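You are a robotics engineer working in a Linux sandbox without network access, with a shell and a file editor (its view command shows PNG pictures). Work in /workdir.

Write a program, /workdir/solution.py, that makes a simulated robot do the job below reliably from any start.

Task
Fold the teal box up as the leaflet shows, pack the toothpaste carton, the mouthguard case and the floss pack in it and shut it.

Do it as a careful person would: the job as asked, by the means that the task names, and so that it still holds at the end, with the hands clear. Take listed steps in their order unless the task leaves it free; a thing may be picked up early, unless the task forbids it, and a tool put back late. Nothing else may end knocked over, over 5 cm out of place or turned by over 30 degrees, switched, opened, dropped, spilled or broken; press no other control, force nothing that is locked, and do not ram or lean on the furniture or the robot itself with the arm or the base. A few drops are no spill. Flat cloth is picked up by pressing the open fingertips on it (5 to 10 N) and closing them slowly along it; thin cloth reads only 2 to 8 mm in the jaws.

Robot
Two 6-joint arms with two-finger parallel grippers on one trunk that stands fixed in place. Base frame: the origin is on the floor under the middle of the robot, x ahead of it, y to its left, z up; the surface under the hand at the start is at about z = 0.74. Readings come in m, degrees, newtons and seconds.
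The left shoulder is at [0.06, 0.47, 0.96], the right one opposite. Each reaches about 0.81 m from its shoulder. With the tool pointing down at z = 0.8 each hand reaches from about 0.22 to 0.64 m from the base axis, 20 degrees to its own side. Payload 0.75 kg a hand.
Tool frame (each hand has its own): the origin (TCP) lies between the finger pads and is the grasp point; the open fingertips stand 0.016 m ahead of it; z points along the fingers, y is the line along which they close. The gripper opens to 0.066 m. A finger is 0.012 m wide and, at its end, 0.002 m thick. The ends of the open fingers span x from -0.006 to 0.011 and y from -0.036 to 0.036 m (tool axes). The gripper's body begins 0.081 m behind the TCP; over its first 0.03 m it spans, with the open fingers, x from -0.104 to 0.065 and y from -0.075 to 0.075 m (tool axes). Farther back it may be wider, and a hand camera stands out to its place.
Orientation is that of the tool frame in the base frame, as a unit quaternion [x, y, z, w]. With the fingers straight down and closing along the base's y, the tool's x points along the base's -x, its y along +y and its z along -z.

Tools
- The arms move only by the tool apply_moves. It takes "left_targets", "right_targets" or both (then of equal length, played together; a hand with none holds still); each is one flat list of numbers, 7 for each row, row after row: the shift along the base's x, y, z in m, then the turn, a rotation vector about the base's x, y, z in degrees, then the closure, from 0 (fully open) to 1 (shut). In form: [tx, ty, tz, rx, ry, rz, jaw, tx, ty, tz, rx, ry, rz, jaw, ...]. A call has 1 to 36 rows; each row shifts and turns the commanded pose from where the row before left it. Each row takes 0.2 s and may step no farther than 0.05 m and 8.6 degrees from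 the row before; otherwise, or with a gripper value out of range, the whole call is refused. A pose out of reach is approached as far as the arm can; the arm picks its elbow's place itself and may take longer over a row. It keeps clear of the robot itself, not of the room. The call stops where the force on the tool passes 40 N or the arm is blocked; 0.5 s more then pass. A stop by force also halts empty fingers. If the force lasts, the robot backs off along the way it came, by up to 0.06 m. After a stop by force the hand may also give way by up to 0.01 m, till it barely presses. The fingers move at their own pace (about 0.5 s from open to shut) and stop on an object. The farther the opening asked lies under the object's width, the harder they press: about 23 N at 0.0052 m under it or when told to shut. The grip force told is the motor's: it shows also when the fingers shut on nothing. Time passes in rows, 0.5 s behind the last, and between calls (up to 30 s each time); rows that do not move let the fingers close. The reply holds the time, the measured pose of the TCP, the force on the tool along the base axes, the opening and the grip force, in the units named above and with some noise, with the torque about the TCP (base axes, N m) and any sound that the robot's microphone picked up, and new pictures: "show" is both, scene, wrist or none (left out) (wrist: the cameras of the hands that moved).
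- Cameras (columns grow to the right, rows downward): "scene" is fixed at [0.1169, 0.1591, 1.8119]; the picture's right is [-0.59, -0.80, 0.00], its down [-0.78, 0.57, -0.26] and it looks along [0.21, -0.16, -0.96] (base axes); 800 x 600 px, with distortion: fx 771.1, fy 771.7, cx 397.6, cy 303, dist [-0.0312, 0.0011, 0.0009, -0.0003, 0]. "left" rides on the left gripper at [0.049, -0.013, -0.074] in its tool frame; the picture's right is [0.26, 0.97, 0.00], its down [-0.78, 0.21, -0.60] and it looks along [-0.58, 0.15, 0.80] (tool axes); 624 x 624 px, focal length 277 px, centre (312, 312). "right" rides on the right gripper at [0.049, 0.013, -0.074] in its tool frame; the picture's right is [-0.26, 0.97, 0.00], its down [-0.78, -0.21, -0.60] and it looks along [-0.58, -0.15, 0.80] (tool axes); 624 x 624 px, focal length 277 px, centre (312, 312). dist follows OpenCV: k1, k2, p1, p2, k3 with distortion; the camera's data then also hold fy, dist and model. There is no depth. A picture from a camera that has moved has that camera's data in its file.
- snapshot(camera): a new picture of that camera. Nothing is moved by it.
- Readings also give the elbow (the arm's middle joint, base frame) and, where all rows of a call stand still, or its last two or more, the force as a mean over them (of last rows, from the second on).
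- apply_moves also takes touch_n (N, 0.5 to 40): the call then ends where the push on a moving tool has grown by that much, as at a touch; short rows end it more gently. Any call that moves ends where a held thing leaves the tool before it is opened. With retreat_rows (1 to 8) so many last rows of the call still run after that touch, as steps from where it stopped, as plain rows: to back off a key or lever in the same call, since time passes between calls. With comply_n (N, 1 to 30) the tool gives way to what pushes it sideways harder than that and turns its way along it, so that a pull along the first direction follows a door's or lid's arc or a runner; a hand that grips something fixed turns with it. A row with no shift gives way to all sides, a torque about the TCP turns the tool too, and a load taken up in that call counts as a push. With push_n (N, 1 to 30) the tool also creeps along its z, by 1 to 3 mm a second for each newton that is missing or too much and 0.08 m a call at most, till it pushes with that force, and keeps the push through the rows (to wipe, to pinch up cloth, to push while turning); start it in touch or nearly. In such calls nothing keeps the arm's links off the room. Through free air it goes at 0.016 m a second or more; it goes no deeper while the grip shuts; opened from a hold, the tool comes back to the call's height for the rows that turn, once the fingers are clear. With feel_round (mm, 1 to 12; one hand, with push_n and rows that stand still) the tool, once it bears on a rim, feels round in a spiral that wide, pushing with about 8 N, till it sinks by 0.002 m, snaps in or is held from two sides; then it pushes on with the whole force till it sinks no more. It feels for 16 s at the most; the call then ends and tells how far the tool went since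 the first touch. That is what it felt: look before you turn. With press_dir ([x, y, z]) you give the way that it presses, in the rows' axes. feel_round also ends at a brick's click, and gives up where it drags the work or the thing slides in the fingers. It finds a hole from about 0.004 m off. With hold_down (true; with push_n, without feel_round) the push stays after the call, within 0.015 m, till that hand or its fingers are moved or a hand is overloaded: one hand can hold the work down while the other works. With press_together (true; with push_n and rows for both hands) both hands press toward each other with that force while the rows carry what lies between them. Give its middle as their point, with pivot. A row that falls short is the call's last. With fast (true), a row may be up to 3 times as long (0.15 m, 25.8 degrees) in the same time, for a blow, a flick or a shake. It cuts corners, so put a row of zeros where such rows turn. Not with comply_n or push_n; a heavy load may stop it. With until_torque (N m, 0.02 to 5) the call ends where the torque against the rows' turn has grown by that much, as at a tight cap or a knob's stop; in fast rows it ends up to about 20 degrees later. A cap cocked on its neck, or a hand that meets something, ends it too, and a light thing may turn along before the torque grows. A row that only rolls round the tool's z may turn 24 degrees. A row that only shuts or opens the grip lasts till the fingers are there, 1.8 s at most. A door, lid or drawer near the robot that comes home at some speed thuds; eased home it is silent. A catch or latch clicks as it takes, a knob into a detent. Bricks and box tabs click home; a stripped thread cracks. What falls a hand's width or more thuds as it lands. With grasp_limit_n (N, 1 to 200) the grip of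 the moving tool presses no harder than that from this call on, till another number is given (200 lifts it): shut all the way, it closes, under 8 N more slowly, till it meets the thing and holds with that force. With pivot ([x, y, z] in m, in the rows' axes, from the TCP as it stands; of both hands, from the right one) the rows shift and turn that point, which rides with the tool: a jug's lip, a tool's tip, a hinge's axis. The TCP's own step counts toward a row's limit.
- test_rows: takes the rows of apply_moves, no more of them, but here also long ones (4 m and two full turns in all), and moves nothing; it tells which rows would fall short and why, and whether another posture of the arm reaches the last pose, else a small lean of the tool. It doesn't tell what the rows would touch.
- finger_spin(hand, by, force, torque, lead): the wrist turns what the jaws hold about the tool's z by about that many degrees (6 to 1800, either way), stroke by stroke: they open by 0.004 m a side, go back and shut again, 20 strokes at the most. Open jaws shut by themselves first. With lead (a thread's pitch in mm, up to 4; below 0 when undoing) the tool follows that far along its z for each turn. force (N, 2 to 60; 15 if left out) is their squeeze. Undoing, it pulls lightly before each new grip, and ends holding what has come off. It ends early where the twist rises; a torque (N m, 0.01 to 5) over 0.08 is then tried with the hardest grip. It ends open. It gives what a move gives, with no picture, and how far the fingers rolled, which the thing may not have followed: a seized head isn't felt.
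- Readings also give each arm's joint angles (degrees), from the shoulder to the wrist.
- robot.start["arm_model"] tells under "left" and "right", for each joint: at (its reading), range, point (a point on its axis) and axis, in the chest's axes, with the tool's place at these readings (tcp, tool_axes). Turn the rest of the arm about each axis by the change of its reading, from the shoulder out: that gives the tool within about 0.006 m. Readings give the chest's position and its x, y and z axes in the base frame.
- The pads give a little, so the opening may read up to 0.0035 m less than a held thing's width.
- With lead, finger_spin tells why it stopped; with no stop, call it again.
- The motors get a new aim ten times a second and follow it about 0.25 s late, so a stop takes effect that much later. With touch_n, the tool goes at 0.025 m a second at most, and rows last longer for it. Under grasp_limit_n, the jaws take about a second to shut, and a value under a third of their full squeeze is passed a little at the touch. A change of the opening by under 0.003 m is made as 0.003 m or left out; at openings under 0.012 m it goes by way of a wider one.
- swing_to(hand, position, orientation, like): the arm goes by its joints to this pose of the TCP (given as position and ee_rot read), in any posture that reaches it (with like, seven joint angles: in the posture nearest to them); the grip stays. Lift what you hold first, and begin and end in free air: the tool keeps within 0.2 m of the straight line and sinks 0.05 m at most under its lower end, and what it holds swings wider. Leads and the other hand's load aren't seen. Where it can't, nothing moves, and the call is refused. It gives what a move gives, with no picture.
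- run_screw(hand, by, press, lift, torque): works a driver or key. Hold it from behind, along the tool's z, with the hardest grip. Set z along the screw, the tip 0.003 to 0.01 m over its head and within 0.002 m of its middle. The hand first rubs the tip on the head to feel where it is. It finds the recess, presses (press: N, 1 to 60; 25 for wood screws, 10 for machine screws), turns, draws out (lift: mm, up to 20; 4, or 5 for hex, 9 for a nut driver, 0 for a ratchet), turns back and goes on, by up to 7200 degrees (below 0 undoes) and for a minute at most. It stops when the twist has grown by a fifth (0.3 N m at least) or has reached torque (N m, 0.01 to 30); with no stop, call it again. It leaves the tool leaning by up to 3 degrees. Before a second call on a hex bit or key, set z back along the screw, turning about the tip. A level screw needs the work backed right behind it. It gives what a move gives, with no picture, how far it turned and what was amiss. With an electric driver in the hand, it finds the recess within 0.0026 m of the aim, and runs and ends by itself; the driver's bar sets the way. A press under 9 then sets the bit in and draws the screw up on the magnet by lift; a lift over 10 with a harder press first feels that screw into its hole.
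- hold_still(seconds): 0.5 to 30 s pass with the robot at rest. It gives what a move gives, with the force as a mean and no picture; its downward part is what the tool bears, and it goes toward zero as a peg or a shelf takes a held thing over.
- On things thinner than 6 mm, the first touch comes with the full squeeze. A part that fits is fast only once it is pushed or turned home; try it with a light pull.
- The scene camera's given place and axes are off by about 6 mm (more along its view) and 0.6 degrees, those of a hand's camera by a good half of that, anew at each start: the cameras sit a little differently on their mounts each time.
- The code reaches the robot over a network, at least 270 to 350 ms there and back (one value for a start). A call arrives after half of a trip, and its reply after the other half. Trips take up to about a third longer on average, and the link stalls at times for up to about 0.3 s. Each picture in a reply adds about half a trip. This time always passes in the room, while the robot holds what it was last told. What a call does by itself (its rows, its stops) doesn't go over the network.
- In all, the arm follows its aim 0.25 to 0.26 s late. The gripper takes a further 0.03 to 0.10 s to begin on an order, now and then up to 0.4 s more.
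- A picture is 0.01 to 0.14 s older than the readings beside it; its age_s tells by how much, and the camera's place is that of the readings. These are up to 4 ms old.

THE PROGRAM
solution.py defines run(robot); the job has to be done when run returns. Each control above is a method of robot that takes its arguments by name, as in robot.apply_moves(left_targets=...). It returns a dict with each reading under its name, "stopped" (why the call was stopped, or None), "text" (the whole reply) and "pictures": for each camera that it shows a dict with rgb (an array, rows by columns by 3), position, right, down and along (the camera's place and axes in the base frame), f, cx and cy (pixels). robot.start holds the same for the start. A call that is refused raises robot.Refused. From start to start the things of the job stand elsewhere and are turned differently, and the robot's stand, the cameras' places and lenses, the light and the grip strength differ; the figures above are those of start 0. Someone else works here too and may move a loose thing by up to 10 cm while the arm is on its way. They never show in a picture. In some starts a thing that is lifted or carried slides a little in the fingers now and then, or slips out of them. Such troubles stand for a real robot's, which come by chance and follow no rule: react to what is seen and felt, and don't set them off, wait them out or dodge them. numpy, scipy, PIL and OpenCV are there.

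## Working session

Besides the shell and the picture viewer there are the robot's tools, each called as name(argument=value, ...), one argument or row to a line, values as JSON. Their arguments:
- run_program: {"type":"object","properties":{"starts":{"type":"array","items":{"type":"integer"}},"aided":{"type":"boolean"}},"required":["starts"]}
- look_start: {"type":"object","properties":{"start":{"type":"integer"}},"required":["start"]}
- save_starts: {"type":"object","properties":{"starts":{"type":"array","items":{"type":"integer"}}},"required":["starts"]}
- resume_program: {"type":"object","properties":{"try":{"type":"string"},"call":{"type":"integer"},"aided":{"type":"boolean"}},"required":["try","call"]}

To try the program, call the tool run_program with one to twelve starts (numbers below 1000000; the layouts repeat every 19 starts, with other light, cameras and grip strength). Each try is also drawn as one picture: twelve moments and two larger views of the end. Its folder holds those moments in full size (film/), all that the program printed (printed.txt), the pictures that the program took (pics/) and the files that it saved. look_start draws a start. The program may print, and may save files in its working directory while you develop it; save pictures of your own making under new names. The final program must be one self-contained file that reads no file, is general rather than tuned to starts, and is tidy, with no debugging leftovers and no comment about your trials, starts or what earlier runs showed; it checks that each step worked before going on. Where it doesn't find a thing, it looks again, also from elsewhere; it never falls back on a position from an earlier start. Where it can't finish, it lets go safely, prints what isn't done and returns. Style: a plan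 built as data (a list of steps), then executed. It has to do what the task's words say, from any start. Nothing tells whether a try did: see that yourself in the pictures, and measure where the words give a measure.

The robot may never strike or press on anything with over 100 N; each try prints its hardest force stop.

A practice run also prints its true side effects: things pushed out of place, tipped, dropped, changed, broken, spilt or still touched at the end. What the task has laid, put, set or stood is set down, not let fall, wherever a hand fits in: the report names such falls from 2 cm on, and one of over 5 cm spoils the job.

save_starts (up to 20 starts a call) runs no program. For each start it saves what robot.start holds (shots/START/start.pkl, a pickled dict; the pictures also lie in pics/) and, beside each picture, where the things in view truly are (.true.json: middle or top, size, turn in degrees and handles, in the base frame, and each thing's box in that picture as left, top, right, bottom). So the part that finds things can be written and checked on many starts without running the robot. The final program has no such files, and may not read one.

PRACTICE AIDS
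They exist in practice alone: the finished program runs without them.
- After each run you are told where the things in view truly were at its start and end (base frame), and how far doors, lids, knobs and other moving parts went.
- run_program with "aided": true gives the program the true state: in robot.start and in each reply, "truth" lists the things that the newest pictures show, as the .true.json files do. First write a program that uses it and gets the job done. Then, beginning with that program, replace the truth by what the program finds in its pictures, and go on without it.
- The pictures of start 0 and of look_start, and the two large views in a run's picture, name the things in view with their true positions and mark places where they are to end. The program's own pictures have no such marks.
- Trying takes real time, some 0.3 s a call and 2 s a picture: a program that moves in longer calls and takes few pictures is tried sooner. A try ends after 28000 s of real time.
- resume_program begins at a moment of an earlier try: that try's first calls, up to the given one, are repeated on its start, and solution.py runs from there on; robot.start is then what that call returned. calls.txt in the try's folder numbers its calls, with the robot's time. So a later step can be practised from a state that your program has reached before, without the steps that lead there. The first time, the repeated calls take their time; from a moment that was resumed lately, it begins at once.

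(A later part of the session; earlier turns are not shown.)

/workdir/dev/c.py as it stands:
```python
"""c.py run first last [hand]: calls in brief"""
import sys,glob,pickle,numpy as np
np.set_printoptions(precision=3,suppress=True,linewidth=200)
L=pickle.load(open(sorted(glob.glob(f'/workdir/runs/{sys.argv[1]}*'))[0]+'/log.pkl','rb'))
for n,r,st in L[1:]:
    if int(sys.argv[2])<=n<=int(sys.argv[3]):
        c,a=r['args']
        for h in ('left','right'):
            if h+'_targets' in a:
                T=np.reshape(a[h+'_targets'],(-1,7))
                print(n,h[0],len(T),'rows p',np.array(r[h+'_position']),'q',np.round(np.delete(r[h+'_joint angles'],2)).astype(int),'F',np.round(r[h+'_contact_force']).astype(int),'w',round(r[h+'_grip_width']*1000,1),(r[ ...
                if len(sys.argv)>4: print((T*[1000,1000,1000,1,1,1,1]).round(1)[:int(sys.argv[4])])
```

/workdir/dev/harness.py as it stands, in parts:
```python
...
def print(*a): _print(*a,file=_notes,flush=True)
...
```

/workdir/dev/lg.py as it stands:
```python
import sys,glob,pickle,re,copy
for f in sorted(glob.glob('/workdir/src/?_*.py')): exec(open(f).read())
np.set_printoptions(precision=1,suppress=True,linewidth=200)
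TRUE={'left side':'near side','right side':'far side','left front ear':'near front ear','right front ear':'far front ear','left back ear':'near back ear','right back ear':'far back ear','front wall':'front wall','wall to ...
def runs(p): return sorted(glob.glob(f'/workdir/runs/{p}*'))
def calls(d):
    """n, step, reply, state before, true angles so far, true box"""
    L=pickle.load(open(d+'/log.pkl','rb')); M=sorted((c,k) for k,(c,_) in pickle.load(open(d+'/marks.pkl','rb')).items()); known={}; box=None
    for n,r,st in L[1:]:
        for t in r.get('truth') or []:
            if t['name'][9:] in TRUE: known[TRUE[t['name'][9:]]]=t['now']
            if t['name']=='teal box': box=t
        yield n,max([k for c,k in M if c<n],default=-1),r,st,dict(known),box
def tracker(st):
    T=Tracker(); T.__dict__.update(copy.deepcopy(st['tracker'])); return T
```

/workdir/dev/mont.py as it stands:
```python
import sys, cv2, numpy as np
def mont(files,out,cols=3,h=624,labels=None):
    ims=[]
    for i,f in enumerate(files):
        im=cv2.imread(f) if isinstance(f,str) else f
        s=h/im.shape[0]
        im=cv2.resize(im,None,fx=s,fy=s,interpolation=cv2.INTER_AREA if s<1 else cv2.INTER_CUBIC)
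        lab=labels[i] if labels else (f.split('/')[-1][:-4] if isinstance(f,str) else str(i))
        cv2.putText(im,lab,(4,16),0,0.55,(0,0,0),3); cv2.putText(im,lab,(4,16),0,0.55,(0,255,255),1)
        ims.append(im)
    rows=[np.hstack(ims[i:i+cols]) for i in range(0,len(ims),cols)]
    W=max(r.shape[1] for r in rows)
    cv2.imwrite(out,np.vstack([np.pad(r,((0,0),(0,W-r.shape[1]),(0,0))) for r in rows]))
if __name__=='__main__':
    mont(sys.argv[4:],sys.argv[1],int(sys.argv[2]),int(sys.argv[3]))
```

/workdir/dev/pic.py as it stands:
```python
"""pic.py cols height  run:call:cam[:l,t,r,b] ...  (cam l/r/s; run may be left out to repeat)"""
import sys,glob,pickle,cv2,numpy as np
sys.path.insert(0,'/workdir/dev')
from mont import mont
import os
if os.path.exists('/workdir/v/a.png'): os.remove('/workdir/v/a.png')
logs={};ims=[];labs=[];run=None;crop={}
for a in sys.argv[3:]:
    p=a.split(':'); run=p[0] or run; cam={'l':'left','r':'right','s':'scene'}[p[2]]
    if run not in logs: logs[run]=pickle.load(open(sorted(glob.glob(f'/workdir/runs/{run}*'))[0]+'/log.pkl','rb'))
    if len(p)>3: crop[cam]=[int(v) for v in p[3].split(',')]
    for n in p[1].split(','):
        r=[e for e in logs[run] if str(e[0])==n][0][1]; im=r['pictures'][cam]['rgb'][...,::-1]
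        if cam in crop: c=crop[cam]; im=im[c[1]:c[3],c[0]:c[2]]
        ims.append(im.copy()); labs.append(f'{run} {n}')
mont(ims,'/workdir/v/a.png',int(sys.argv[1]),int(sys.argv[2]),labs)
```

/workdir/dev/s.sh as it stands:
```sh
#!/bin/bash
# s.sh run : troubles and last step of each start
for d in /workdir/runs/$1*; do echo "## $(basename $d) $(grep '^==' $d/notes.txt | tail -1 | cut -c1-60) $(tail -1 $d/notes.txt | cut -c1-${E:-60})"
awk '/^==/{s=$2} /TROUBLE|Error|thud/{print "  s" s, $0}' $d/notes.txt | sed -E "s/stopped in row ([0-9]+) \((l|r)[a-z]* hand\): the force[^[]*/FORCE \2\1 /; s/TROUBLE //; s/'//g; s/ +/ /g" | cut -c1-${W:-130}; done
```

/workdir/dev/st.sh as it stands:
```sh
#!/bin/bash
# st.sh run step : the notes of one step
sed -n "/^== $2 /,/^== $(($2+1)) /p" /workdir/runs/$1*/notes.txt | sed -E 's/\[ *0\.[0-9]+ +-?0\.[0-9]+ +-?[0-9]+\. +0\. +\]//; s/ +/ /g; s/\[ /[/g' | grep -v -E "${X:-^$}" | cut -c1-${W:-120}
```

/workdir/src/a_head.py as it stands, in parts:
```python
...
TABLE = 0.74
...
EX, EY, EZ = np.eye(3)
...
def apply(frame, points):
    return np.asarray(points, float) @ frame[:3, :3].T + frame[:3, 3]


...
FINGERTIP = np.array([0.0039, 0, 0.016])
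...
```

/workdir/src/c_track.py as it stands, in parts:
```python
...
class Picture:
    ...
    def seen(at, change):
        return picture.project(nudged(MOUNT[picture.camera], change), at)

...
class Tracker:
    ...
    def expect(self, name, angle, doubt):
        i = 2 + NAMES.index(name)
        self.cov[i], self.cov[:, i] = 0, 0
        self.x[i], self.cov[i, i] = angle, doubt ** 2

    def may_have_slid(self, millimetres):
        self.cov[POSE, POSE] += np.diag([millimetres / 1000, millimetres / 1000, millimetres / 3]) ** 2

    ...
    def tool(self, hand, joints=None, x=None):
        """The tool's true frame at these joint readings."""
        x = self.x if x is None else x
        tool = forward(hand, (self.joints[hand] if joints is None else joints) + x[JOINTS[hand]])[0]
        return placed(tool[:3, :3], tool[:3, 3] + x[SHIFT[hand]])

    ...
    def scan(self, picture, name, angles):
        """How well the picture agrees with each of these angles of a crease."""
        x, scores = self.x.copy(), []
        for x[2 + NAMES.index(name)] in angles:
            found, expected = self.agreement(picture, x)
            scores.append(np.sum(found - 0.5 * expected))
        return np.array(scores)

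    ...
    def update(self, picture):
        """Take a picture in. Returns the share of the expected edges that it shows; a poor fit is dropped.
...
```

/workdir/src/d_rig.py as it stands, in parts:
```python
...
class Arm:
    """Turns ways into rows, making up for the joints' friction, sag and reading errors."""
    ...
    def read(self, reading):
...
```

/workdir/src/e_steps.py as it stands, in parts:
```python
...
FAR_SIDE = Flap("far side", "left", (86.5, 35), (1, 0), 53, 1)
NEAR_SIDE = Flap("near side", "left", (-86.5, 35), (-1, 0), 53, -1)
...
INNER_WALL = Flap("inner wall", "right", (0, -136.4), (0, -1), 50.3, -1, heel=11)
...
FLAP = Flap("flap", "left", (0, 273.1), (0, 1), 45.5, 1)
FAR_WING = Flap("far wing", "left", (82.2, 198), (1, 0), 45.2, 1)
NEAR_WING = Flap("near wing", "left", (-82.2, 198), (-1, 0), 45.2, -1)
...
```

```bash
cd /workdir && W=150 dev/s.sh 052
```

```text
## 052_start100 == 9 roll the front wall over the ears and click it in call  FAILED
 s1 14 the toothpaste carton has moved [set_aside, carry] [ 0.314 0.15 -32. 0. ]
 s5 243 the fingers jam on the near side [fold_up, sweep] [0.422 0.129 5. 0. ] ns=25
 s5 321 the near side does not lift [fold_up, raise_edge] [0.426 0.125 8. 0. ]
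 s9 585 a place is out of reach [lock_front_wall, click_tabs, press_down] [ 0.371 0.025 -7. 2. ] nfe=86 ffe=84 front=73 top=-2 inner=43 back=0
 s9 597 the box is not where it was [lock_front_wall, roll_front_wall, hold_down] [ 0.374 0.031 -6. 0. ] ns=78 fs=72 front=52 inner=39
 s9 626 FORCE r3 [lock_front_wall, roll_front_wall, lead] [ 0.378 0.03 -5. 0. ] ns=78 top=7 inner=81
## 052_start102 == 10 crease the lid's flap call 421 t=None FAILED
 s10 511 the flap does not lift [fold_up, raise_edge] [ 0.35 -0.05 0. 0. ]
 s10 529 the box is not where it was [fold_up, sight, check] [ 0.348 -0.041 1. 0. ]
 s10 539 the box is not where it was [fold_up, sight, check] [ 0.348 -0.041 1. 0. ]
## 052_start104 == 17 shut the lid call 967 t=None FAILED
 s9 451 a place is out of reach [lock_front_wall, click_tabs, press_down] [ 0.361 0.03 -5. 0. ] nfe=86 ffe=84 front=74 top=-1 inner=41
 s9 508 the card is not under the fingers [lock_front_wall, click_tabs, press] [0.36 0.015 5. 6. ] ns=88 fs=88 top=22 inner=131
 s12 847 FORCE l1 [fold_up, sweep, go] [ 0.408 -0.037 2. 0. ]
 s17 984 the lid jams [shut_lid, push] [ 0.347 -0.012 0. 0. ]
 s17 992 the box is not in sight [find_box] [ 0.349 -0.298 20. 0. ] nbe=87 fbe=104 top=86 inner=94 back=48 lid=28 flap=54
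 s17 993 the box is not in sight [find_box] [ 0.349 -0.298 20. 0. ]
## 052_start108 == 5 fold the near side up call 180 t=None FAILED
 s5 197 FORCE l3 [fold_up, raise_edge, stroke] [0.398 0.126 6. 0. ]
 s5 211 FORCE l2 [fold_up, raise_edge, stroke] [0.401 0.126 6. 0. ]
 s5 273 FORCE l1 [fold_up, sweep, go] [0.42 0.127 6. 0. ]
## 052_start110 == 4 fold the far side up call 55 t=None FAILED
 s4 131 the fingers jam on the far side [fold_up, sweep] [ 0.336 0.129 -3. 0. ] fs=33
 s4 225 the far side does not lift [fold_up, raise_edge] [ 0.326 0.133 -2. 0. ]
 s4 313 the far side does not lift [fold_up, raise_edge] [0.327 0.135 1. 0. ]
## 052_start112 == 1 clear the toothpaste carton away call 3 t=None FAILED
 s1 17 stopped in row 4 (right hand): the held thing left the tool; the commanded pose [set_aside, carry, move] [0.3 0.05 7. 0. ]
 s1 34 stopped in row 4 (right hand): the held thing left the tool; the commanded pose [set_aside, carry, move] [0.3 0.05 7. 0. ]
 s1 51 stopped in row 4 (right hand): the held thing left the tool; the commanded pose [set_aside, carry, move] [0.3 0.05 7. 0. ]
## 052_start95 == 17 shut the lid call 792 t=None FAILED
 s14 734 the toothpaste carton has moved [pack, carry] [ 0.344 -0.019 1. 0. ]
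 s17 813 the lid jams [shut_lid, push] [ 0.348 -0.092 1. 59. ]
 s17 818 the box is not in sight [find_box] [ 0.447 -0.483 55. 30. ] ns=82 fs=81 ffe=86 nbe=79 fbe=80 front=52 top=52 inner=58 back=30 lid=0 flap=40
 s17 819 the box is not in sight [find_box] [ 0.447 -0.483 55. 30. ]
## 052_start99 == 9 roll the front wall over the ears and click it in call  FAILED
 s4 87 the box does not slide to its place [slide_box] [0.348 0.13 4. 0. ]
 s5 189 FORCE l3 [fold_up, raise_edge, stroke] [0.396 0.13 7. 0. ]
 s5 262 the near side does not stand up [fold_up] [0.428 0.13 9. 0. ]
 s9 421 FORCE r5 [lock_front_wall, roll_front_wall, lead] [0.353 0.015 3. 0. ] nfe=113 ffe=122 top=17
 s9 478 FORCE l2 [lock_front_wall, click_tabs, press_down] [ 0.35 0.084 11. 0. ] nfe=90 ffe=90 front=90 top=15 inner=106
 s9 528 a place is out of reach [lock_front_wall, click_tabs, move] [ 0.349 0.087 13. 0. ] top=43 inner=122
```

```bash
cd /workdir && for s in 95 104 110; do echo "#### $s"; X='see ' W=130 dev/st.sh 052_start$s 4 | head -40; done
```

```text
#### 95
== 4 fold the far side up call 55 t=None
 76 w 65.5 2:65/10 8:65/10 11:65/9 14:64/10 17:48/0 fs=5
 80 rest 6 
 91 w 65.0 2:65/7 8:64/6 11:64/5 14:63/7 17:63/6 24:61/6 33:43/0 fs=16
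 95 rest 15 
 107 w 62.4 2:61/6 8:60/8 11:60/6 14:59/8 17:58/5 24:49/1 fs=40
 111 rest 16 fs=22
 125 w 61.4 2:60/6 8:59/7 11:58/5 14:57/7 17:56/5 24:49/3 33:45/8 42:45/6 fs=65
 129 rest 30 fs=32
 139 w 58.8 2:54/5 8:48/5 11:36/3 14:36/1 fs=73
 143 rest 30 fs=38
 148 sweep 0,66.0:66/0 
 150 sweep 0,44:45/5 fs=41
 152 sweep 0,26:27/4 fs=62
 154 sweep 0,7:9/5 fs=82
 155 sweep 46,7:6/0 fs=127
 162 sweep 15,66.0:65/0 fs=73
 164 sweep 20,45:45/0 fs=86
 166 sweep 35,30:29/0 fs=114
 168 sweep 42,18:18/0 fs=135
 170 sweep 42,5:15/10 fs=140 ffe=-9 fbe=-9
 175 measured far side 86.0 fs=83 ffe=-3 fbe=-3
== 5 fold the near side up call 175 t=None
#### 104
== 4 fold the far side up call 55 t=None
 83 w 65.5 2:65/10 8:64/10 11:64/11 14:43/0 
 87 rest 3 
 98 w 65.5 2:65/6 8:65/5 11:64/8 14:64/7 17:64/5 24:62/5 33:45/0 fs=15
 102 rest 14 
 116 w 63.3 2:62/5 8:61/6 11:61/5 14:60/7 17:59/6 24:48/8 33:48/8 42:48/5 fs=57
 120 rest 29 fs=28
 131 w 62.3 2:56/6 8:48/5 11:43/4 14:37/4 17:37/1 fs=82
 135 rest 29 fs=43
 140 sweep 0,66.0:66/1 
 142 sweep 0,44:44/4 
 144 sweep 0,26:27/4 fs=64
 146 sweep 0,7:10/4 fs=81
 147 sweep 46,7:6/0 fs=129
 154 sweep 15,66.0:65/0 fs=73
 156 sweep 20,45:47/0 fs=83
 158 sweep 35,30:31/0 fs=112
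 160 sweep 42,18:17/0 fs=135
 162 sweep 42,5:13/10 fs=141 ffe=-7 fbe=-7
 167 measured far side 87.0 fs=82 ffe=-1 fbe=-1
== 5 fold the near side up call 167 t=None
#### 110
== 4 fold the far side up call 55 t=None
 86 w 65.4 2:65/10 8:65/10 11:64/10 14:64/10 17:64/10 24:62/8 33:49/0 fs=14
 90 rest 12 
 102 w 65.1 2:65/8 8:64/5 11:64/9 14:63/8 17:62/6 24:61/6 33:48/9 42:48/7 fs=56
 106 rest 27 fs=28
 118 w 61.4 2:59/8 8:57/8 11:57/6 14:55/7 17:54/6 24:44/1 fs=53
 122 rest 27 fs=30
 127 sweep 0,66.0:66/0 
 129 sweep 0,44:46/6 
 131 TROUBLE the fingers jam on the far side ['fold_up', 'sweep'] fs=33
 145 measured far side 30.0 fs=30
 160 w 57.7 2:56/5 8:54/7 11:52/7 14:50/5 17:49/6 24:42/3 33:42/0 fs=70
 164 rest 13 fs=35
 172 w 53.6 2:42/4 8:42/0 fs=62
 176 rest 13 fs=35
 185 w 59.8 2:53/6 8:47/4 11:42/2 fs=62
 189 rest 13 fs=35
 197 w 53.9 2:43/4 8:42/0 fs=62
 201 rest 13 fs=35
 209 w 58.3 2:52/7 8:43/1 fs=59
 213 rest 13 fs=35
 221 w 59.2 2:50/4 8:42/1 fs=60
 225 rest 13 fs=35
 225 TROUBLE the far side does not lift ['fold_up', 'raise_edge'] 
 239 measured far side 32.0 
 249 w 54.2 2:45/5 8:42/0 fs=63
 253 rest 10 fs=35
 261 w 52.1 2:43/4 8:42/0 fs=61
 265 rest 10 fs=35
 273 w 52.4 2:44/4 8:43/0 fs=59
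 277 rest 10 fs=35
 285 w 52.7 2:44/4 8:42/0 fs=60
 289 rest 10 fs=35
 297 w 52.4 2:44/4 8:42/0 fs=60
 301 rest 10 fs=35
 309 w 52.7 2:43/3 8:42/0 fs=61
 313 rest 10 fs=35
 313 TROUBLE the far side does not lift ['fold_up', 'raise_edge'] 
FAILED
```

```bash
cd /workdir && for s in 102:10 95:10 104:10 95:11 104:11 95:12 104:12; do echo "#### $s"; X='see |sweep| rest' W=110 dev/st.sh 052_start${s%:*} ${s#*:} | head -12 | grep -v '^=='; done
```

```text
#### 102:10
 440 w 57.3 2:57/10 8:57/10 11:40/0 
 451 w 57.3 2:57/10 8:57/10 11:40/1 
 462 w 57.3 2:57/7 8:57/6 11:42/0 
 476 w 53.8 2:53/9 8:53/8 11:53/7 14:37/0 flap=2
 491 w 55.7 2:55/8 8:55/7 11:55/6 14:54/5 17:54/9 24:53/6 33:36/0 flap=17
 507 w 54.6 2:54/7 8:53/9 11:53/8 14:52/5 17:51/7 24:47/6 33:40/3 42:37/6 flap=62
 511 TROUBLE the flap does not lift ['fold_up', 'raise_edge'] 
 525 measured flap 32.0 
 529 TROUBLE the box is not where it was ['fold_up', 'sight', 'check'] 
 535 measured flap 32.0 
 539 TROUBLE the box is not where it was ['fold_up', 'sight', 'check'] 
#### 95:10
 452 w 56.4 2:56/10 8:56/9 11:55/10 14:41/0 flap=3
 467 w 55.7 2:55/9 8:55/7 11:55/6 14:54/5 17:54/9 24:53/5 33:37/0 flap=19
 483 w 53.0 2:53/9 8:52/6 11:51/10 14:50/8 17:50/6 24:48/6 33:39/3 42:38/6 flap=64
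499 STOP stopped in row 3 (left hand): the held thing left the tool; the commanded pose is now the measured on
 500 w 49.9 2:48/8 8:47/8 11:46/5 14:44/6 17:43/6 24:33/2 33:31/5 42:29/2 flap=85
514 STOP stopped in row 1 (left hand): the held thing left the tool; the commanded pose is now the measured on
 522 measured flap 55.0 flap=52
#### 104:10
 606 w 57.5 2:58/10 8:57/10 11:57/10 14:56/10 17:56/12 24:50/8 33:35/0 flap=12
 621 w 58.2 2:58/6 8:57/8 11:57/5 14:56/8 17:55/6 24:52/5 33:46/2 flap=52
 639 w 38.9 2:39/6 8:39/6 11:38/5 14:38/5 17:38/5 24:38/8 33:38/7 42:37/6 flap=69
 650 w 27.0 2:26/0 flap=59
 672 measured flap 65.0 flap=55
#### 95:11
 537 w 57.8 2:58/10 8:57/10 11:57/10 14:56/10 17:56/10 24:53/8 33:34/0 fw=14
 555 w 53.0 2:53/10 8:52/7 11:52/6 14:50/7 17:50/6 24:48/6 33:41/9 42:40/8 fw=59
 573 w 53.0 2:52/9 8:49/6 11:48/6 14:46/7 17:44/6 24:35/9 33:34/7 42:33/10 fw=76
 609 measured far wing 89.0 fw=92
#### 104:11
 686 w 56.6 2:56/10 8:56/10 11:56/11 14:55/10 17:55/11 24:35/0 fw=10
 701 w 58.4 2:58/6 8:57/7 11:57/6 14:56/4 17:56/7 24:54/5 33:41/0 fw=23
 719 w 46.3 2:45/7 8:44/8 11:44/7 14:44/6 17:43/5 24:37/7 33:37/6 42:36/7 fw=70
 732 w 48.1 2:38/4 8:29/3 11:29/2 fw=77
 770 measured far wing 93.0 fw=92
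#### 95:12
 633 w 53.5 2:53/9 8:53/10 11:53/10 14:53/10 17:52/9 24:51/10 33:49/9 42:45/7 nw=50
 649 w 52.8 2:52/7 8:51/8 11:50/6 14:50/9 17:49/6 24:47/6 33:43/6 42:36/7 nw=72
 687 measured near wing 90.0 nw=89
#### 104:12
 794 w 55.1 2:55/10 8:54/10 11:54/11 14:54/10 17:54/11 24:48/8 33:42/12 42:36/0 nw=15
 810 w 54.7 2:54/5 8:54/6 11:53/5 14:52/7 17:52/5 24:49/6 33:42/5 42:40/7 nw=61
 821 w 30.4 2:29/2 nw=55
847 STOP stopped in row 1 (left hand): the force on the tool passed its limit at 40 N (the readings are from a
 853 measured near wing 75.0 
 875 measured near wing 86.0 nw=91
```

```bash
cd /workdir && for s in 95 99 100 102 104 108; do echo "#### $s"; X='see |sweep| rest' W=110 dev/st.sh 052_start$s 5 | head -9 | grep -v '^=='; X='see |sweep' W=110 dev/st.sh 052_start$s 8 | grep -v '^==' | grep -v rest;  done
```

```text
#### 95
 199 w 60.7 2:61/10 8:60/10 11:60/10 14:60/10 17:60/10 24:59/10 33:57/9 42:52/7 ns=49
 215 w 60.2 2:60/8 8:59/8 11:58/7 14:58/5 17:57/8 24:55/7 33:51/5 42:45/5 ns=66
 251 measured near side 84.0 ns=83 nfe=-4 nbe=-4
 356 w 55.7 2:56/10 8:55/10 11:55/11 14:55/10 17:55/10 24:55/10 33:54/9 42:54/10 top=10 inner=39
 372 w 60.2 2:60/6 8:59/9 11:59/8 14:58/7 17:58/5 24:57/7 33:55/6 42:51/5 top=8 inner=62
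#### 99
189 STOP stopped in row 3 (left hand): the force on the tool passed its limit at 40 N (the readings are from a
 189 TROUBLE stopped in row 3 (left hand): the force on the tool passed its limit at 40 N (th ['fold_up', 'rai
 210 w 60.2 2:60/10 8:60/10 11:60/10 14:59/10 17:59/10 24:58/9 33:56/8 42:50/6 ns=47
 226 w 57.8 2:58/7 8:56/5 11:56/8 14:56/7 17:55/5 24:54/7 33:50/6 42:45/6 ns=66
255 STOP stopped in row 1 (left hand): the held thing left the tool; the commanded pose is now the measured on
257 STOP stopped in row 1 (left hand): the held thing left the tool; the commanded pose is now the measured on
 262 measured near side 72.0 ns=71
 262 TROUBLE the near side does not stand up ['fold_up'] 
 377 w 57.5 2:58/9 8:57/10 11:57/10 14:57/10 17:56/10 24:56/9 33:54/9 42:52/10 ffe=101 top=8 inner=42
 393 w 58.5 2:58/7 8:58/6 11:57/9 14:56/8 17:56/7 24:55/8 33:53/7 42:51/4 top=9 inner=62
#### 100
 212 w 60.9 2:61/11 8:60/10 11:60/12 14:60/11 17:60/11 24:59/11 33:49/11 42:49/10 ns=45
 228 w 61.5 2:61/8 8:60/8 11:60/6 14:59/7 17:58/8 24:55/7 33:51/6 42:45/7 ns=65
230 STOP stopped in row 3 (left hand): the held thing left the tool; the commanded pose is now the measured on
241 STOP stopped in row 1 (left hand): the held thing left the tool; the commanded pose is now the measured on
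 257 measured near side 27.0 ns=28
 266 w 47.0 2:44/2 ns=44
267 REACH row 1 (row 1: the arm can't take that pose from this posture; short by 0.0 m and 3.0 degrees)
274 STOP stopped in row 1 (left hand): the force on the tool passed its limit at 42 N (the readings are from a
 515 w 56.1 2:56/11 8:56/12 11:55/11 14:55/11 17:55/11 24:55/11 33:54/11 42:53/11 top=10 inner=40
 531 w 60.1 2:60/6 8:59/6 11:59/7 14:58/7 17:58/7 24:56/7 33:54/7 42:47/6 top=5 inner=60
#### 102
 183 w 60.3 2:60/10 8:60/10 11:60/10 14:59/10 17:59/10 24:58/10 33:56/8 42:50/6 ns=46
 199 w 60.1 2:60/7 8:59/9 11:58/7 14:58/6 17:57/9 24:55/8 33:52/6 42:46/9 ns=64
 235 measured near side 80.0 ns=82 nfe=-2 nbe=-3
 341 w 55.7 2:55/10 8:55/10 11:55/10 14:55/10 17:55/10 24:55/10 33:54/10 42:53/10 top=10 inner=39
 357 w 57.5 2:57/8 8:57/7 11:56/5 14:56/9 17:56/8 24:55/6 33:53/6 42:50/5 top=8 inner=58
#### 104
 189 w 61.4 2:61/10 8:61/11 11:61/10 14:60/11 17:60/10 24:44/0 ns=5
 205 w 60.8 2:61/7 8:60/6 11:60/5 14:60/8 17:59/7 24:59/5 33:56/6 42:51/3 ns=50
 221 w 61.4 2:61/5 8:59/6 11:58/8 14:58/6 17:57/7 24:54/6 33:46/5 42:42/6 ns=73
 257 measured near side 82.0 ns=82 nfe=-2 nbe=-2
 369 w 57.3 2:57/10 8:57/11 11:57/11 14:57/10 17:56/11 24:56/10 33:39/0 inner=2
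 385 w 60.6 2:60/7 8:60/6 11:60/6 14:60/5 17:60/8 24:59/6 33:58/6 42:52/2 ffe=82 top=10 inner=40
 401 w 61.0 2:61/7 8:60/5 11:60/7 14:59/6 17:58/8 24:57/8 33:55/5 42:52/5 top=8 inner=64
#### 108
197 STOP stopped in row 3 (left hand): the force on the tool passed its limit at 41 N (the readings are from a
 197 TROUBLE stopped in row 3 (left hand): the force on the tool passed its limit at 41 N (th ['fold_up', 'rai
211 STOP stopped in row 2 (left hand): the force on the tool passed its limit at 42 N (the readings are from a
 211 TROUBLE stopped in row 2 (left hand): the force on the tool passed its limit at 42 N (th ['fold_up', 'rai
 232 w 59.7 2:59/12 8:59/11 11:59/10 14:59/13 17:58/12 24:58/10 33:50/13 42:50/12 ns=46
 248 w 59.9 2:59/7 8:59/6 11:58/6 14:58/7 17:57/6 24:55/5 33:49/7 42:45/7 ns=66
264 STOP stopped in row 5 (left hand): the held thing left the tool; the commanded pose is now the measured on
273 STOP stopped in row 1 (left hand): the force on the tool passed its limit at 40 N (the readings are from a
```

```bash
cd /workdir && cat > dev/lv.py <<'E'
import sys
exec(open('/workdir/dev/lg.py').read())
FL={4:FAR_SIDE,5:NEAR_SIDE,8:INNER_WALL,10:FLAP,11:FAR_WING,12:NEAR_WING}
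for d in runs(sys.argv[1]):
    C=list(calls(d)); seen={}
    for i,(n,step,r,st,known,box) in enumerate(C):
        c,a=r['args']
        if step in FL and a.get('grasp_limit_n')==12 and seen.get(step,0)<int(sys.argv[2]):
            seen[step]=seen.get(step,0)+1; f=FL[step]; h=f.hand; T=tracker(st); out=[]
            for k in range(i-3,i+4):
                rr=C[k][2]
                if h+'_position' not in rr: continue
                A=Arm(h,tracker(st),rr); tool=T.tool(h,A.joints); w=A.width
                z=[(apply(tool,FINGERTIP+s*f.closing*EY*(w/2+1)/1000)[2]-TABLE)*1000 for s in (1,-1)]
                out.append(f'{z[0]:4.1f},{z[1]:4.1f}|{w:2.0f}')
            k=i+1
            while k<len(C) and C[k][2].get(h+'_finger_force',0)>2.5 and 'grasp_limit_n' not in C[k][2]['args'][1]: k+=1
            print(d[-3:],f.name[:9].ljust(9),' '.join(out),'held',k-i-1)
E
python3 dev/lv.py 052 1
```

```text
100 far side   0.0, 4.9|66  0.7, 3.0|66  0.6, 2.6|66  0.3, 2.4|63  5.3, 2.7|63 11.6, 2.5|62 15.0, 2.6|62 held 4
100 near side -0.2, 4.8|66  0.3, 2.7|65  0.2, 2.4|65  0.2, 2.3|61  4.3, 2.3|61 11.1, 2.5|60 14.5, 2.3|60 held 8
100 inner wal -1.1, 4.0|63 -0.7, 1.5|61 -0.7, 1.4|61 -0.8, 1.2|56  3.4, 1.2|56 10.2, 1.6|56 12.9, 1.5|55 held 8
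102 far side  -0.1, 4.8|66  0.3, 2.5|66  0.5, 2.3|66  0.2, 2.1|65  5.3, 2.5|65 12.4, 2.8|64 15.9, 2.7|64 held 4
102 near side -0.5, 4.7|66 -0.1, 2.4|66  0.0, 2.2|66  0.2, 2.3|60  4.4, 2.2|60 11.0, 2.3|60 14.1, 2.0|60 held 8
102 inner wal -1.3, 3.5|63 -0.8, 1.2|62 -0.9, 0.8|61 -0.8, 0.8|56  3.4, 0.9|55  9.4, 0.8|55 12.6, 0.9|55 held 8
102 flap      -2.4, 2.5|59 -1.2, 0.8|59 -1.4, 0.4|59 -1.6, 0.2|57  2.6, 0.1|57  8.7,-0.0|57  8.0,-0.3|40 held 2
104 far side  -0.3, 5.2|66  0.6, 2.8|66  1.1, 2.9|66  1.0, 3.0|66  5.6, 2.9|65 12.5, 3.0|64 15.9, 2.8|64 held 3
104 near side -0.2, 4.7|66  0.1, 2.4|66  0.4, 2.4|66  0.8, 2.8|61  4.9, 2.7|61 11.7, 2.6|61 15.0, 2.7|61 held 5
104 inner wal -0.4, 4.1|63  0.0, 1.9|61  0.3, 1.8|60  0.1, 1.8|57  4.4, 1.9|57 10.9, 1.9|57 14.1, 1.9|57 held 6
104 flap      -3.0, 2.4|59 -2.5,-0.2|58 -2.4,-0.3|58 -2.4,-0.3|58  1.8,-0.3|58  8.2,-0.3|57 11.0,-0.5|57 held 6
104 far wing  -0.5, 5.1|58 -0.4, 2.0|58 -0.3, 1.8|58 -0.3, 1.6|57  3.7, 1.7|56 10.2, 2.0|56 13.2, 2.1|56 held 5
104 near wing -0.8, 4.4|59 -0.5, 1.5|58 -0.4, 1.4|58 -0.4, 1.4|55  4.2, 1.5|55  9.9, 1.4|54 13.3, 1.7|54 held 7
108 far side  -0.5, 4.3|66 -0.1, 2.3|66  0.4, 2.3|66  0.4, 2.3|65  4.8, 2.5|65 12.1, 2.5|65 15.4, 2.3|64 held 3
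108 near side  0.4, 5.5|66  1.0, 3.4|66  1.1, 3.3|65  0.9, 3.2|61  5.8, 3.7|60  5.4, 4.1|43  5.9, 3.9|66 held 0
110 far side  -0.5, 4.0|66  0.3, 2.4|66  0.8, 2.4|66  0.8, 2.7|65  5.2, 2.4|65 12.2, 2.4|65 16.1, 2.6|64 held 6
t95 far side  -0.7, 4.5|66  0.1, 2.3|66  0.2, 2.3|66  0.1, 2.3|66  5.2, 2.3|65 12.0, 2.3|65 15.1, 2.1|65 held 4
t95 near side  0.1, 4.9|66  0.5, 2.9|66  0.7, 2.9|66  0.9, 3.0|61  5.4, 2.8|61 11.5, 2.7|60 15.2, 2.8|60 held 8
t95 inner wal -0.4, 4.6|62  0.2, 2.4|61 -0.3, 1.8|61  0.0, 2.0|56  4.2, 1.8|56 10.4, 1.9|55 13.3, 1.7|55 held 8
t95 flap      -2.4, 2.9|60 -2.1, 0.2|59 -1.9, 0.0|59 -2.0,-0.0|56  2.8, 0.2|56  8.7, 0.1|56 11.6, 0.1|55 held 3
t95 far wing  -0.0, 5.2|58 -0.0, 2.0|58  0.2, 1.9|58  0.2, 2.0|58  4.8, 2.3|58 11.2, 2.6|57 14.5, 2.9|57 held 6
t95 near wing -1.0, 4.2|59 -0.3, 1.9|57 -0.2, 1.8|57 -0.2, 1.9|54  4.1, 1.9|53  9.6, 1.7|53 12.4, 1.6|53 held 8
t99 far side  -0.3, 4.7|66  0.3, 2.5|66  1.2, 2.7|66  1.0, 2.7|66  5.7, 2.5|65 12.4, 2.6|65 16.0, 2.8|65 held 5
t99 near side -0.3, 4.5|66  0.6, 2.9|65  0.8, 3.0|65  0.6, 2.8|62  5.2, 2.8|59  5.0, 3.2|43  6.3, 3.5|66 held 0
t99 inner wal -0.7, 4.3|62  0.1, 2.1|61  0.0, 2.0|60 -0.1, 1.8|58  4.6, 1.9|58 10.5, 1.9|57 14.0, 2.1|57 held 8
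```

```bash
cd /workdir && for s in 95 100 104 99; do echo "#### $s"; X='see ' W=150 dev/st.sh 052_start$s 9 | head -19 | grep -v '^==' | sed -E 's/ P=\[[^]]*\]//; s/ F=\[[^]]*\]//; s/\. / /g; s/\.\]/]/g; s/, /,/g'; done
```

```text
#### 95
 387 (-174,8,0,45) w=0/23 lag=[1 0] [0.356 0 1 0 ] top=2 inner=34
 388 (-160,22,0,45) w=0/23 lag=[2 3] [0.356 0 1 0 ] front=4 top=5 inner=44
 390 (-148,45,0,45) w=0/23 lag=[1 2] front=16 top=7 inner=47
 391 (-125,68,0,45) w=0/23 lag=[1 -1] front=37 inner=51
 392 (-100,80,0,45) w=0/22 lag=[1 -2] front=56
 395 (-100,80,48,45) w=48/0 lag=[0 -2] front=49 top=10 inner=62
 396 (-72,82,48,45) w=48/0 lag=[2 2] front=66 inner=67
 397 (-47,76,48,45) w=48/1 lag=[1 -0] nfe=91 ffe=91 front=90 top=8 inner=58
 398 (-35,58,51,25) w=51/0 lag=[1 0] nfe=99 ffe=97 top=14 inner=79
 399 (-30,42,52,8) w=51/1 lag=[2 -2] inner=96
 401 (-31,32,50,0) w=51/7 lag=[2 1] nfe=90 ffe=90 top=8 inner=108
 402 (-37,22,44,0) w=46/10 lag=[2 -1] top=6 inner=120
 403 (-46,14,34,0) w=42/14 lag=[-0 -2] fs=84 top=12
 406 (-58,14,20,0) w=38/13 lag=[-2 0] ns=86 inner=126
 408 squeezed w=29.5 f=25.8 [0.353 0 2 7 ] fs=86 top=27 back=-3
 419 bore [0 0 -22] [-1.9 2.8 34.5] [0.353 0.006 2 1 ] ns=88 fs=88 top=70 inner=106
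 421 squeezed 8.4 top=68 inner=112 back=-0
424 HEARD click,click
#### 100
 546 (-174,8,0,45) w=0/15 lag=[3 1] inner=33
 547 (-160,22,0,45) w=0/16 lag=[-0 1] front=6 top=6 inner=43
 549 (-148,45,0,45) w=0/15 lag=[-1 1] front=18 top=8 inner=45
 550 (-125,68,0,45) w=0/16 lag=[1 -2] front=40
 551 (-100,80,0,45) w=0/16 lag=[0 -3] front=58
 553 (-100,80,48,45) w=48/0 lag=[-0 -1] inner=48
 554 (-72,82,48,45) w=48/0 lag=[1 1] front=79 inner=44
 555 (-47,76,48,45) w=48/0 lag=[1 -1] nfe=98 ffe=98 front=92 top=10 inner=49
 556 (-35,58,51,25) w=51/0 lag=[-0 -3] nfe=107 ffe=107 top=14 inner=70
 559 (-30,42,52,8) w=53/0 lag=[-1 -8] inner=82
 562 (-31,32,50,0) w=51/3 lag=[-1 -15] ns=83 fs=83 nfe=105 inner=88
565 STOP stopped in row 1 (right hand): the held thing left the tool; the commanded pose is now the measured one
 566 (-37,22,44,0) w=44/0 lag=[3 7] fs=81 nfe=88 ffe=88 front=82 top=0 inner=68
 569 (-46,14,34,0) w=35/6 lag=[2 5] [0.357 -0.001 0 1 ] inner=65
 572 (-58,14,20,0) w=34/13 lag=[-2 -6] [0.359 -0.001 1 5 ] front=76 back=5
 574 squeezed w=6.9 f=20.3 [0.36 0.013 -1 2 ] ns=81 fs=76 front=86 top=-7 inner=28 back=-2
584 REACH row 1 (row 1: the arm would meet the robot's body; short by 0.004 m and 0.0 degrees)
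585 REACH row 1 (row 1: the arm would meet the robot's body; short by 0.011 m and 1.0 degrees)
#### 104
 416 (-174,8,0,45) w=0/22 lag=[2 3] 
 417 (-160,22,0,45) w=0/21 lag=[3 2] front=5 top=4 inner=43
 419 (-148,45,0,45) w=0/22 lag=[2 1] front=14 top=7 inner=48
 420 (-125,68,0,45) w=0/22 lag=[1 -1] front=35 inner=52
 421 (-100,80,0,45) w=0/22 lag=[-0 -3] front=53 top=9 inner=54
 423 (-100,80,48,45) w=48/0 lag=[-0 -2] front=46 top=11 inner=65
 424 (-72,82,48,45) w=48/0 lag=[2 0] front=63 inner=68
 425 (-47,76,48,45) w=48/1 lag=[1 -2] fs=81 nfe=90 ffe=89 front=89 top=8 inner=58
 426 (-35,58,51,25) w=51/0 lag=[0 -1] nfe=97 ffe=95 front=91 top=13 inner=81
 429 (-30,42,52,8) w=51/0 lag=[-1 2] nfe=91 ffe=91 top=11 inner=105
 432 (-31,32,50,0) w=51/1 lag=[3 7] nfe=88 ffe=88 front=84 top=1 inner=56
 433 (-37,22,44,0) w=44/1 lag=[-0 0] front=89
 434 (-46,14,34,0) w=34/2 lag=[2 0] front=87 inner=53
 437 (-58,14,20,0) w=26/14 lag=[3 1] front=83 inner=49
438 STOP stopped in row 6 (right hand): the held thing left the tool; the commanded pose is now the measured one
 440 squeezed w=7.5 f=27.9 [0.353 0.022 -1 2 ] fs=76 top=-4 inner=28
451 REACH row 1 (row 1: the arm would meet the robot's body; short by 0.01 m and 1.0 degrees)
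 451 TROUBLE a place is out of reach ['lock_front_wall','click_tabs','press_down'] nfe=86 ffe=84 front=74 top=-1 inner=41
#### 99
 408 (-174,8,0,45) w=0/26 lag=[3 0] inner=32
 409 (-160,22,0,45) w=0/25 lag=[2 0] front=4 top=5 inner=43
 411 (-148,45,0,45) w=0/25 lag=[1 1] front=16 top=7 inner=46
 412 (-125,68,0,45) w=0/26 lag=[2 -2] front=35 inner=50
 413 (-100,80,0,45) w=0/26 lag=[1 -3] front=53
 415 (-100,80,48,45) w=48/1 lag=[0 -1] front=47 top=10 inner=61
 416 (-72,82,48,45) w=48/0 lag=[1 -0] front=64 inner=63
 417 (-47,76,48,45) w=48/1 lag=[-0 -3] fs=80 nfe=95 ffe=89 front=89 top=8 inner=54
 420 (-35,58,51,25) w=51/0 lag=[-1 -6] ns=76 fs=78 nfe=111 ffe=126 front=95 top=15 inner=63
421 STOP stopped in row 5 (right hand): the force on the tool passed its limit at 40 N (the readings are from after the stop); the commanded pose is n
 421 TROUBLE stopped in row 5 (right hand): the force on the tool passed its limit at 40 N (t ['lock_front_wall','roll_front_wall','lead'] nfe=113 f
 439 (-174,8,0,45) w=0/22 lag=[1 -1] ns=72 nfe=86 ffe=86 front=53 top=6 inner=37
 440 (-160,22,0,45) w=0/23 lag=[2 2] 
 441 (-148,45,0,45) w=0/23 lag=[1 3] 
 443 (-125,68,0,45) w=0/23 lag=[-0 1] 
 444 (-100,80,0,45) w=0/22 lag=[1 -2] front=58
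 445 (-100,80,48,45) w=48/0 lag=[0 -1] 
 446 (-72,82,48,45) w=47/0 lag=[0 -2] front=78
```

```bash
cd /workdir && W=170 dev/st.sh 052_start112 1 | head -14; python3 dev/c.py 052_start112 12 18 8
```

```text
== 1 clear the toothpaste carton away call 3 t=None
 4 scene tooth [0.233 -0.226 95. ] d [6. 2.] 0
 5 scene mouth [0.39 -0.272 79. ] d [5. 1.] 1
 6 scene floss [0.423 -0.182 327. ] d [6. 1.] 0
 6 free 4 
 8 right tooth [0.229 -0.229 95.7 ] d [2. -1.] 1
 10 right tooth [0.229 -0.229 95.7 ] d [2. -1.] 1
 10 grasp toothpaste carton (0, -20) 0 [0.42 -0.44 0. ] 
 12 right tooth [0.23 -0.229 95.7 ] d [3. -1.] 1
 14 right tooth [0.23 -0.229 95.7 ] d [3. -1.] 1
 16 holds 38.6 7.3 
17 STOP stopped in row 4 (right hand): the held thing left the tool; the commanded pose is now the measured one
 17 TROUBLE stopped in row 4 (right hand): the held thing left the tool; the commanded pose ['set_aside', 'carry', 'move'] 
 23 scene tooth [0.228 -0.228 96.4 ] d [4. 0.] 0
13 r 3 rows p [ 0.233 -0.226  0.798] q [ 46  20 121  15  55 -62] F [2 1 6] w 53.9 
[[ -3.6  -0.2 -12.   -0.   -0.   -0.    0.2]
 [ -3.6  -0.2 -12.   -0.   -0.   -0.    0.2]
 [ -3.6  -0.2 -12.   -0.   -0.   -0.    0.2]]
15 r 4 rows p [ 0.231 -0.226  0.767] q [ 47  25 122  16  50 -63] F [2 0 5] w 53.9 
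[[  0.6   1.7   0.1   0.   -0.2  -0.1   0.2]
 [ -1.2  -1.  -10.3  -0.    0.2   0.1   0.2]
 [ -0.   -0.   -9.9   0.   -0.    0.    0.2]
 [ -0.   -0.   -9.9   0.   -0.    0.    0.2]]
16 r 1 rows p [ 0.23  -0.226  0.766] q [ 47  25 122  16  50 -63] F [-2 -2  5] w 38.6 
[[0. 0. 0. 0. 0. 0. 1.]]
17 r 19 rows p [ 0.243 -0.234  0.81 ] q [ 44  18 121  16  56 -60] F [-2 -1 -1] w 13.0 stopped in row 4 (right hand): the held thing
[[  9.    6.7  26.4   1.7  -1.6  -0.1   1. ]
 [ -0.1  -0.2  13.6   0.    0.1   0.1   1. ]
 [ -0.1  -0.2  13.6   0.    0.1   0.1   1. ]
 [  9.4 -16.4  -2.5  -0.1   0.4  -6.2   1. ]
 [ 12.4 -13.9  -0.2   0.1   0.   -6.    1. ]
 [ 12.3 -14.   -0.1   0.1   0.   -6.    1. ]
 [ 12.2 -14.   -0.1   0.1   0.   -6.    1. ]
 [ 12.2 -14.   -0.    0.1   0.   -6.    1. ]]
18 r 1 rows p [ 0.243 -0.234  0.81 ] q [ 43  18 121  16  56 -60] F [-4 -2  1] w 0.0 
[[ 3.   2.3  0.6  0.4 -0.3 -0.4  1. ]]
```

```bash
cd /workdir && python3 - <<'E'
exec(open('/workdir/dev/lg.py').read())
d=runs('052_start112')[0]
print([(n,list(r.get('pictures') or {})) for n,s,r,st,k,b in calls(d) if n<24 and r.get('pictures')])
for n,s,r,st,k,b in calls(d):
    if n in(16,17): print(r['text'][:900])
E
```

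```text
[(2, ['scene']), (3, ['scene']), (4, ['scene']), (5, ['scene']), (6, ['scene']), (8, ['right']), (10, ['right']), (12, ['right']), (14, ['right']), (22, ['scene']), (23, ['scene'])]
time_s: 23.9
left_position: [0.2715, 0.5443, 1.0421]
left_ee_rot: [0.706, 0.708, -0.005, -0.001]
left_contact_force: [-1.8, -1.3, -0.9]
left_mean force: [-2.69, -0.9, -0.59]
left_moment: [-0.02, 0.01, 0.0]
left_grip_width: 0.0661
left_finger_force: 0.2
left_joint angles: [-19.5, -25.1, 0.0, 118.0, 0.1, 87.7, -109.3]
left_elbow: [-0.009, 0.4449, 1.257]
right_position: [0.2303, -0.226, 0.766]
right_ee_rot: [0.742, -0.648, -0.113, 0.126]
right_contact_force: [-1.7, -2.3, 5.0]
right_mean force: [-0.42, -1.27, 4.94]
right_moment: [0.21, -0.21, -0.1]
right_grip_width: 0.0386
right_finger_force: 7.3
right_joint angles: [46.9, 25.3, 0.0, 121.6, 16.3, 49.5, -63.3]
right_elbow: [0.1851, -0.3372, 1.206]
right joints allow a turn about the tool's z of: [240.0, -110.0]
chest position: [0.0002, -0.0, 0.96]
chest axes: [[1.0, 0.0, 0.0], [0.0, 1.0, 0.0], [0.0, 0.0, 1.0]]
time_s: 26.4
left_position: [0.2715, 0.5443, 1.0421]
left_ee_rot: [0.706, 0.708, -0.005, -0.001]
left_contact_force: [-3.1, 0.3, -2.6]
left_moment: [0.08, -0.31, -0.02]
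left_grip_width: 0.0661
left_finger_force: 0.0
left_joint angles: [-19.5, -25.1, 0.0, 118.0, 0.1, 87.7, -109.3]
left_elbow: [-0.009, 0.446, 1.257]
right_position: [0.2431, -0.2344, 0.8097]
right_ee_rot: [0.715, -0.678, -0.121, 0.12]
right_contact_force: [-1.6, -1.1, -0.7]
right_moment: [0.12, -0.19, 0.0]
right_grip_width: 0.013
right_finger_force: 0.1
right_joint angles: [43.5, 18.2, 0.0, 121.4, 15.7, 56.3, -60.2]
right_elbow: [0.169, -0.367, 1.2261]
right joints allow a turn about the tool's z of: [230.0, -110.0]
chest position: [0.0002, -0.0, 0.96]
chest axes: [[1.0, 0.0, 0.0], [0.0, 1.0, 0.0], [0.0, 0.0, 1.0]]
stopped in row 4 (right hand): the held thing left the tool; the commanded pose is now the measured one
```

```bash
cd /workdir && cat > dev/t6.py <<'E'
import sys
exec(open('/workdir/dev/lg.py').read())
for p in sys.argv[1:]:
  for d in runs(p):
    C=[c for c in calls(d) if c[2]['args'][0]=='snapshot']
    for n,s,r,st,k,b in C[-5:]:
        cam=r['args'][1]['camera']; T=tracker(st); P=Picture(cam,r['pictures'][cam])
        T.expect('back wall',87,12); T.expect('lid',90,12); T.expect('flap',87,12); T.may_have_slid(5)
        sh=T.update(P); A=np.arange(40,101,4.); sc=T.scan(P,'lid',A)
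        print(d[-12:],n,cam,f'{sh:.2f}','true',[round(k.get(x,0)) for x in('back wall','lid','flap')],'best',A[sc.argmax()],sc.round().astype(int))
E
python3 dev/t6.py 059 058 057; tail -8 runs/059*/notes.txt | cut -c1-150
```

```text
/059_start95 828 right 0.15 true [87, 82, 93] best 84.0 [-24 -24 -20 -16 -15 -16  -8  -2  -1  -1  -4   8   0  -5  -4  -4]
/059_start95 833 right 0.83 true [88, 95, 85] best 92.0 [-11 -14  -8  -2   1   0   0  10  13   8  18  15  24  36  32  32]
/059_start95 835 right 0.83 true [88, 95, 85] best 92.0 [-3 -3  2  3  6 -3  2  7  7  3 18 22 30 52 44 44]
/059_start95 837 right 0.86 true [88, 95, 85] best 92.0 [-10  -7   0   5   8   6  10  19  20  15  30  27  33  44  40  40]
/059_start95 840 scene 0.97 true [88, 95, 85] best 96.0 [108 109 109 110 124 126 129 130 134 138 148 161 196 196 198 185]
/058_start95 809 right 0.47 true [27, -1, 52] best 92.0 [-27 -22 -16 -16 -16 -12  -4  -1  -6  -8 -28 -24 -16  12   4   4]
/058_start95 811 right 0.25 true [27, -1, 52] best 92.0 [-15 -21 -20 -18 -17 -30 -12  -5  -4  -4 -20 -22 -17  -2  -6  -5]
/058_start95 817 scene 0.93 true [27, -1, 52] best 96.0 [ 5 10 10 12 22 22 26 31 34 42 50 66 94 94 95 82]
/058_start95 819 right 0.69 true [27, -1, 52] best 92.0 [-20 -18 -15 -10 -13  -8  -8   3   3  -4 -20 -22 -18  14   9   9]
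/058_start95 821 right 0.23 true [27, -1, 52] best 76.0 [-20 -20 -20 -14 -20 -17 -16  -6  -4  -3  -4 -21 -24 -12  -4  -3]
/057_start95 794 scene 0.97 true [0, 0, 52] best 96.0 [ 18  18  18  28  14  18  22  24  62  52  62  80 108 109 110  96]
/057_start95 798 scene 0.93 true [27, -1, 52] best 96.0 [ 2 10 10 12 21 21 26 31 33 42 49 64 92 93 94 82]
/057_start95 800 left 0.95 true [27, -1, 52] best 76.0 [-30 -32 -30 -30 -29 -24 -26 -28  -1   3   2   2 -14 -14 -14 -14]
/057_start95 802 right 0.90 true [27, -1, 52] best 92.0 [43 41 36 28 40 32 27 20 14  6  1  4 18 70 56 54]
/057_start95 804 right 0.88 true [27, -1, 52] best 40.0 [ 40  32  24  28  18  14 -26 -31 -29 -30 -32 -16   2  38  24  23]
  830 lag=[-2. -2. -1.] w=0/0 [0.343 0.098 0.    0.   ] back=87 lid=90 flap=89
  831 lag=[ 0. -4.  5.] w=0/0 [0.342 0.099 0.    0.   ] lid=94 flap=86
  833 up [ 0.341  0.101 -1.     0.   ]
  835 up [ 0.341  0.101 -1.     0.   ]
  837 up [ 0.341  0.101 -1.     0.   ]
  840 see scene 0.90 d[ 2.4 -5.   0.4] back=88(83) lid=95(100)
  840 end [ 0.341  0.101 -1.     0.   ]
== 19 END call 840 [ 0.343  0.096 -0.571]
```

```bash
cd /workdir && python3 dev/pic.py 3 330 059:840:s:250,130,530,390 :837:r :828:r
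```

```text
(no output)
```

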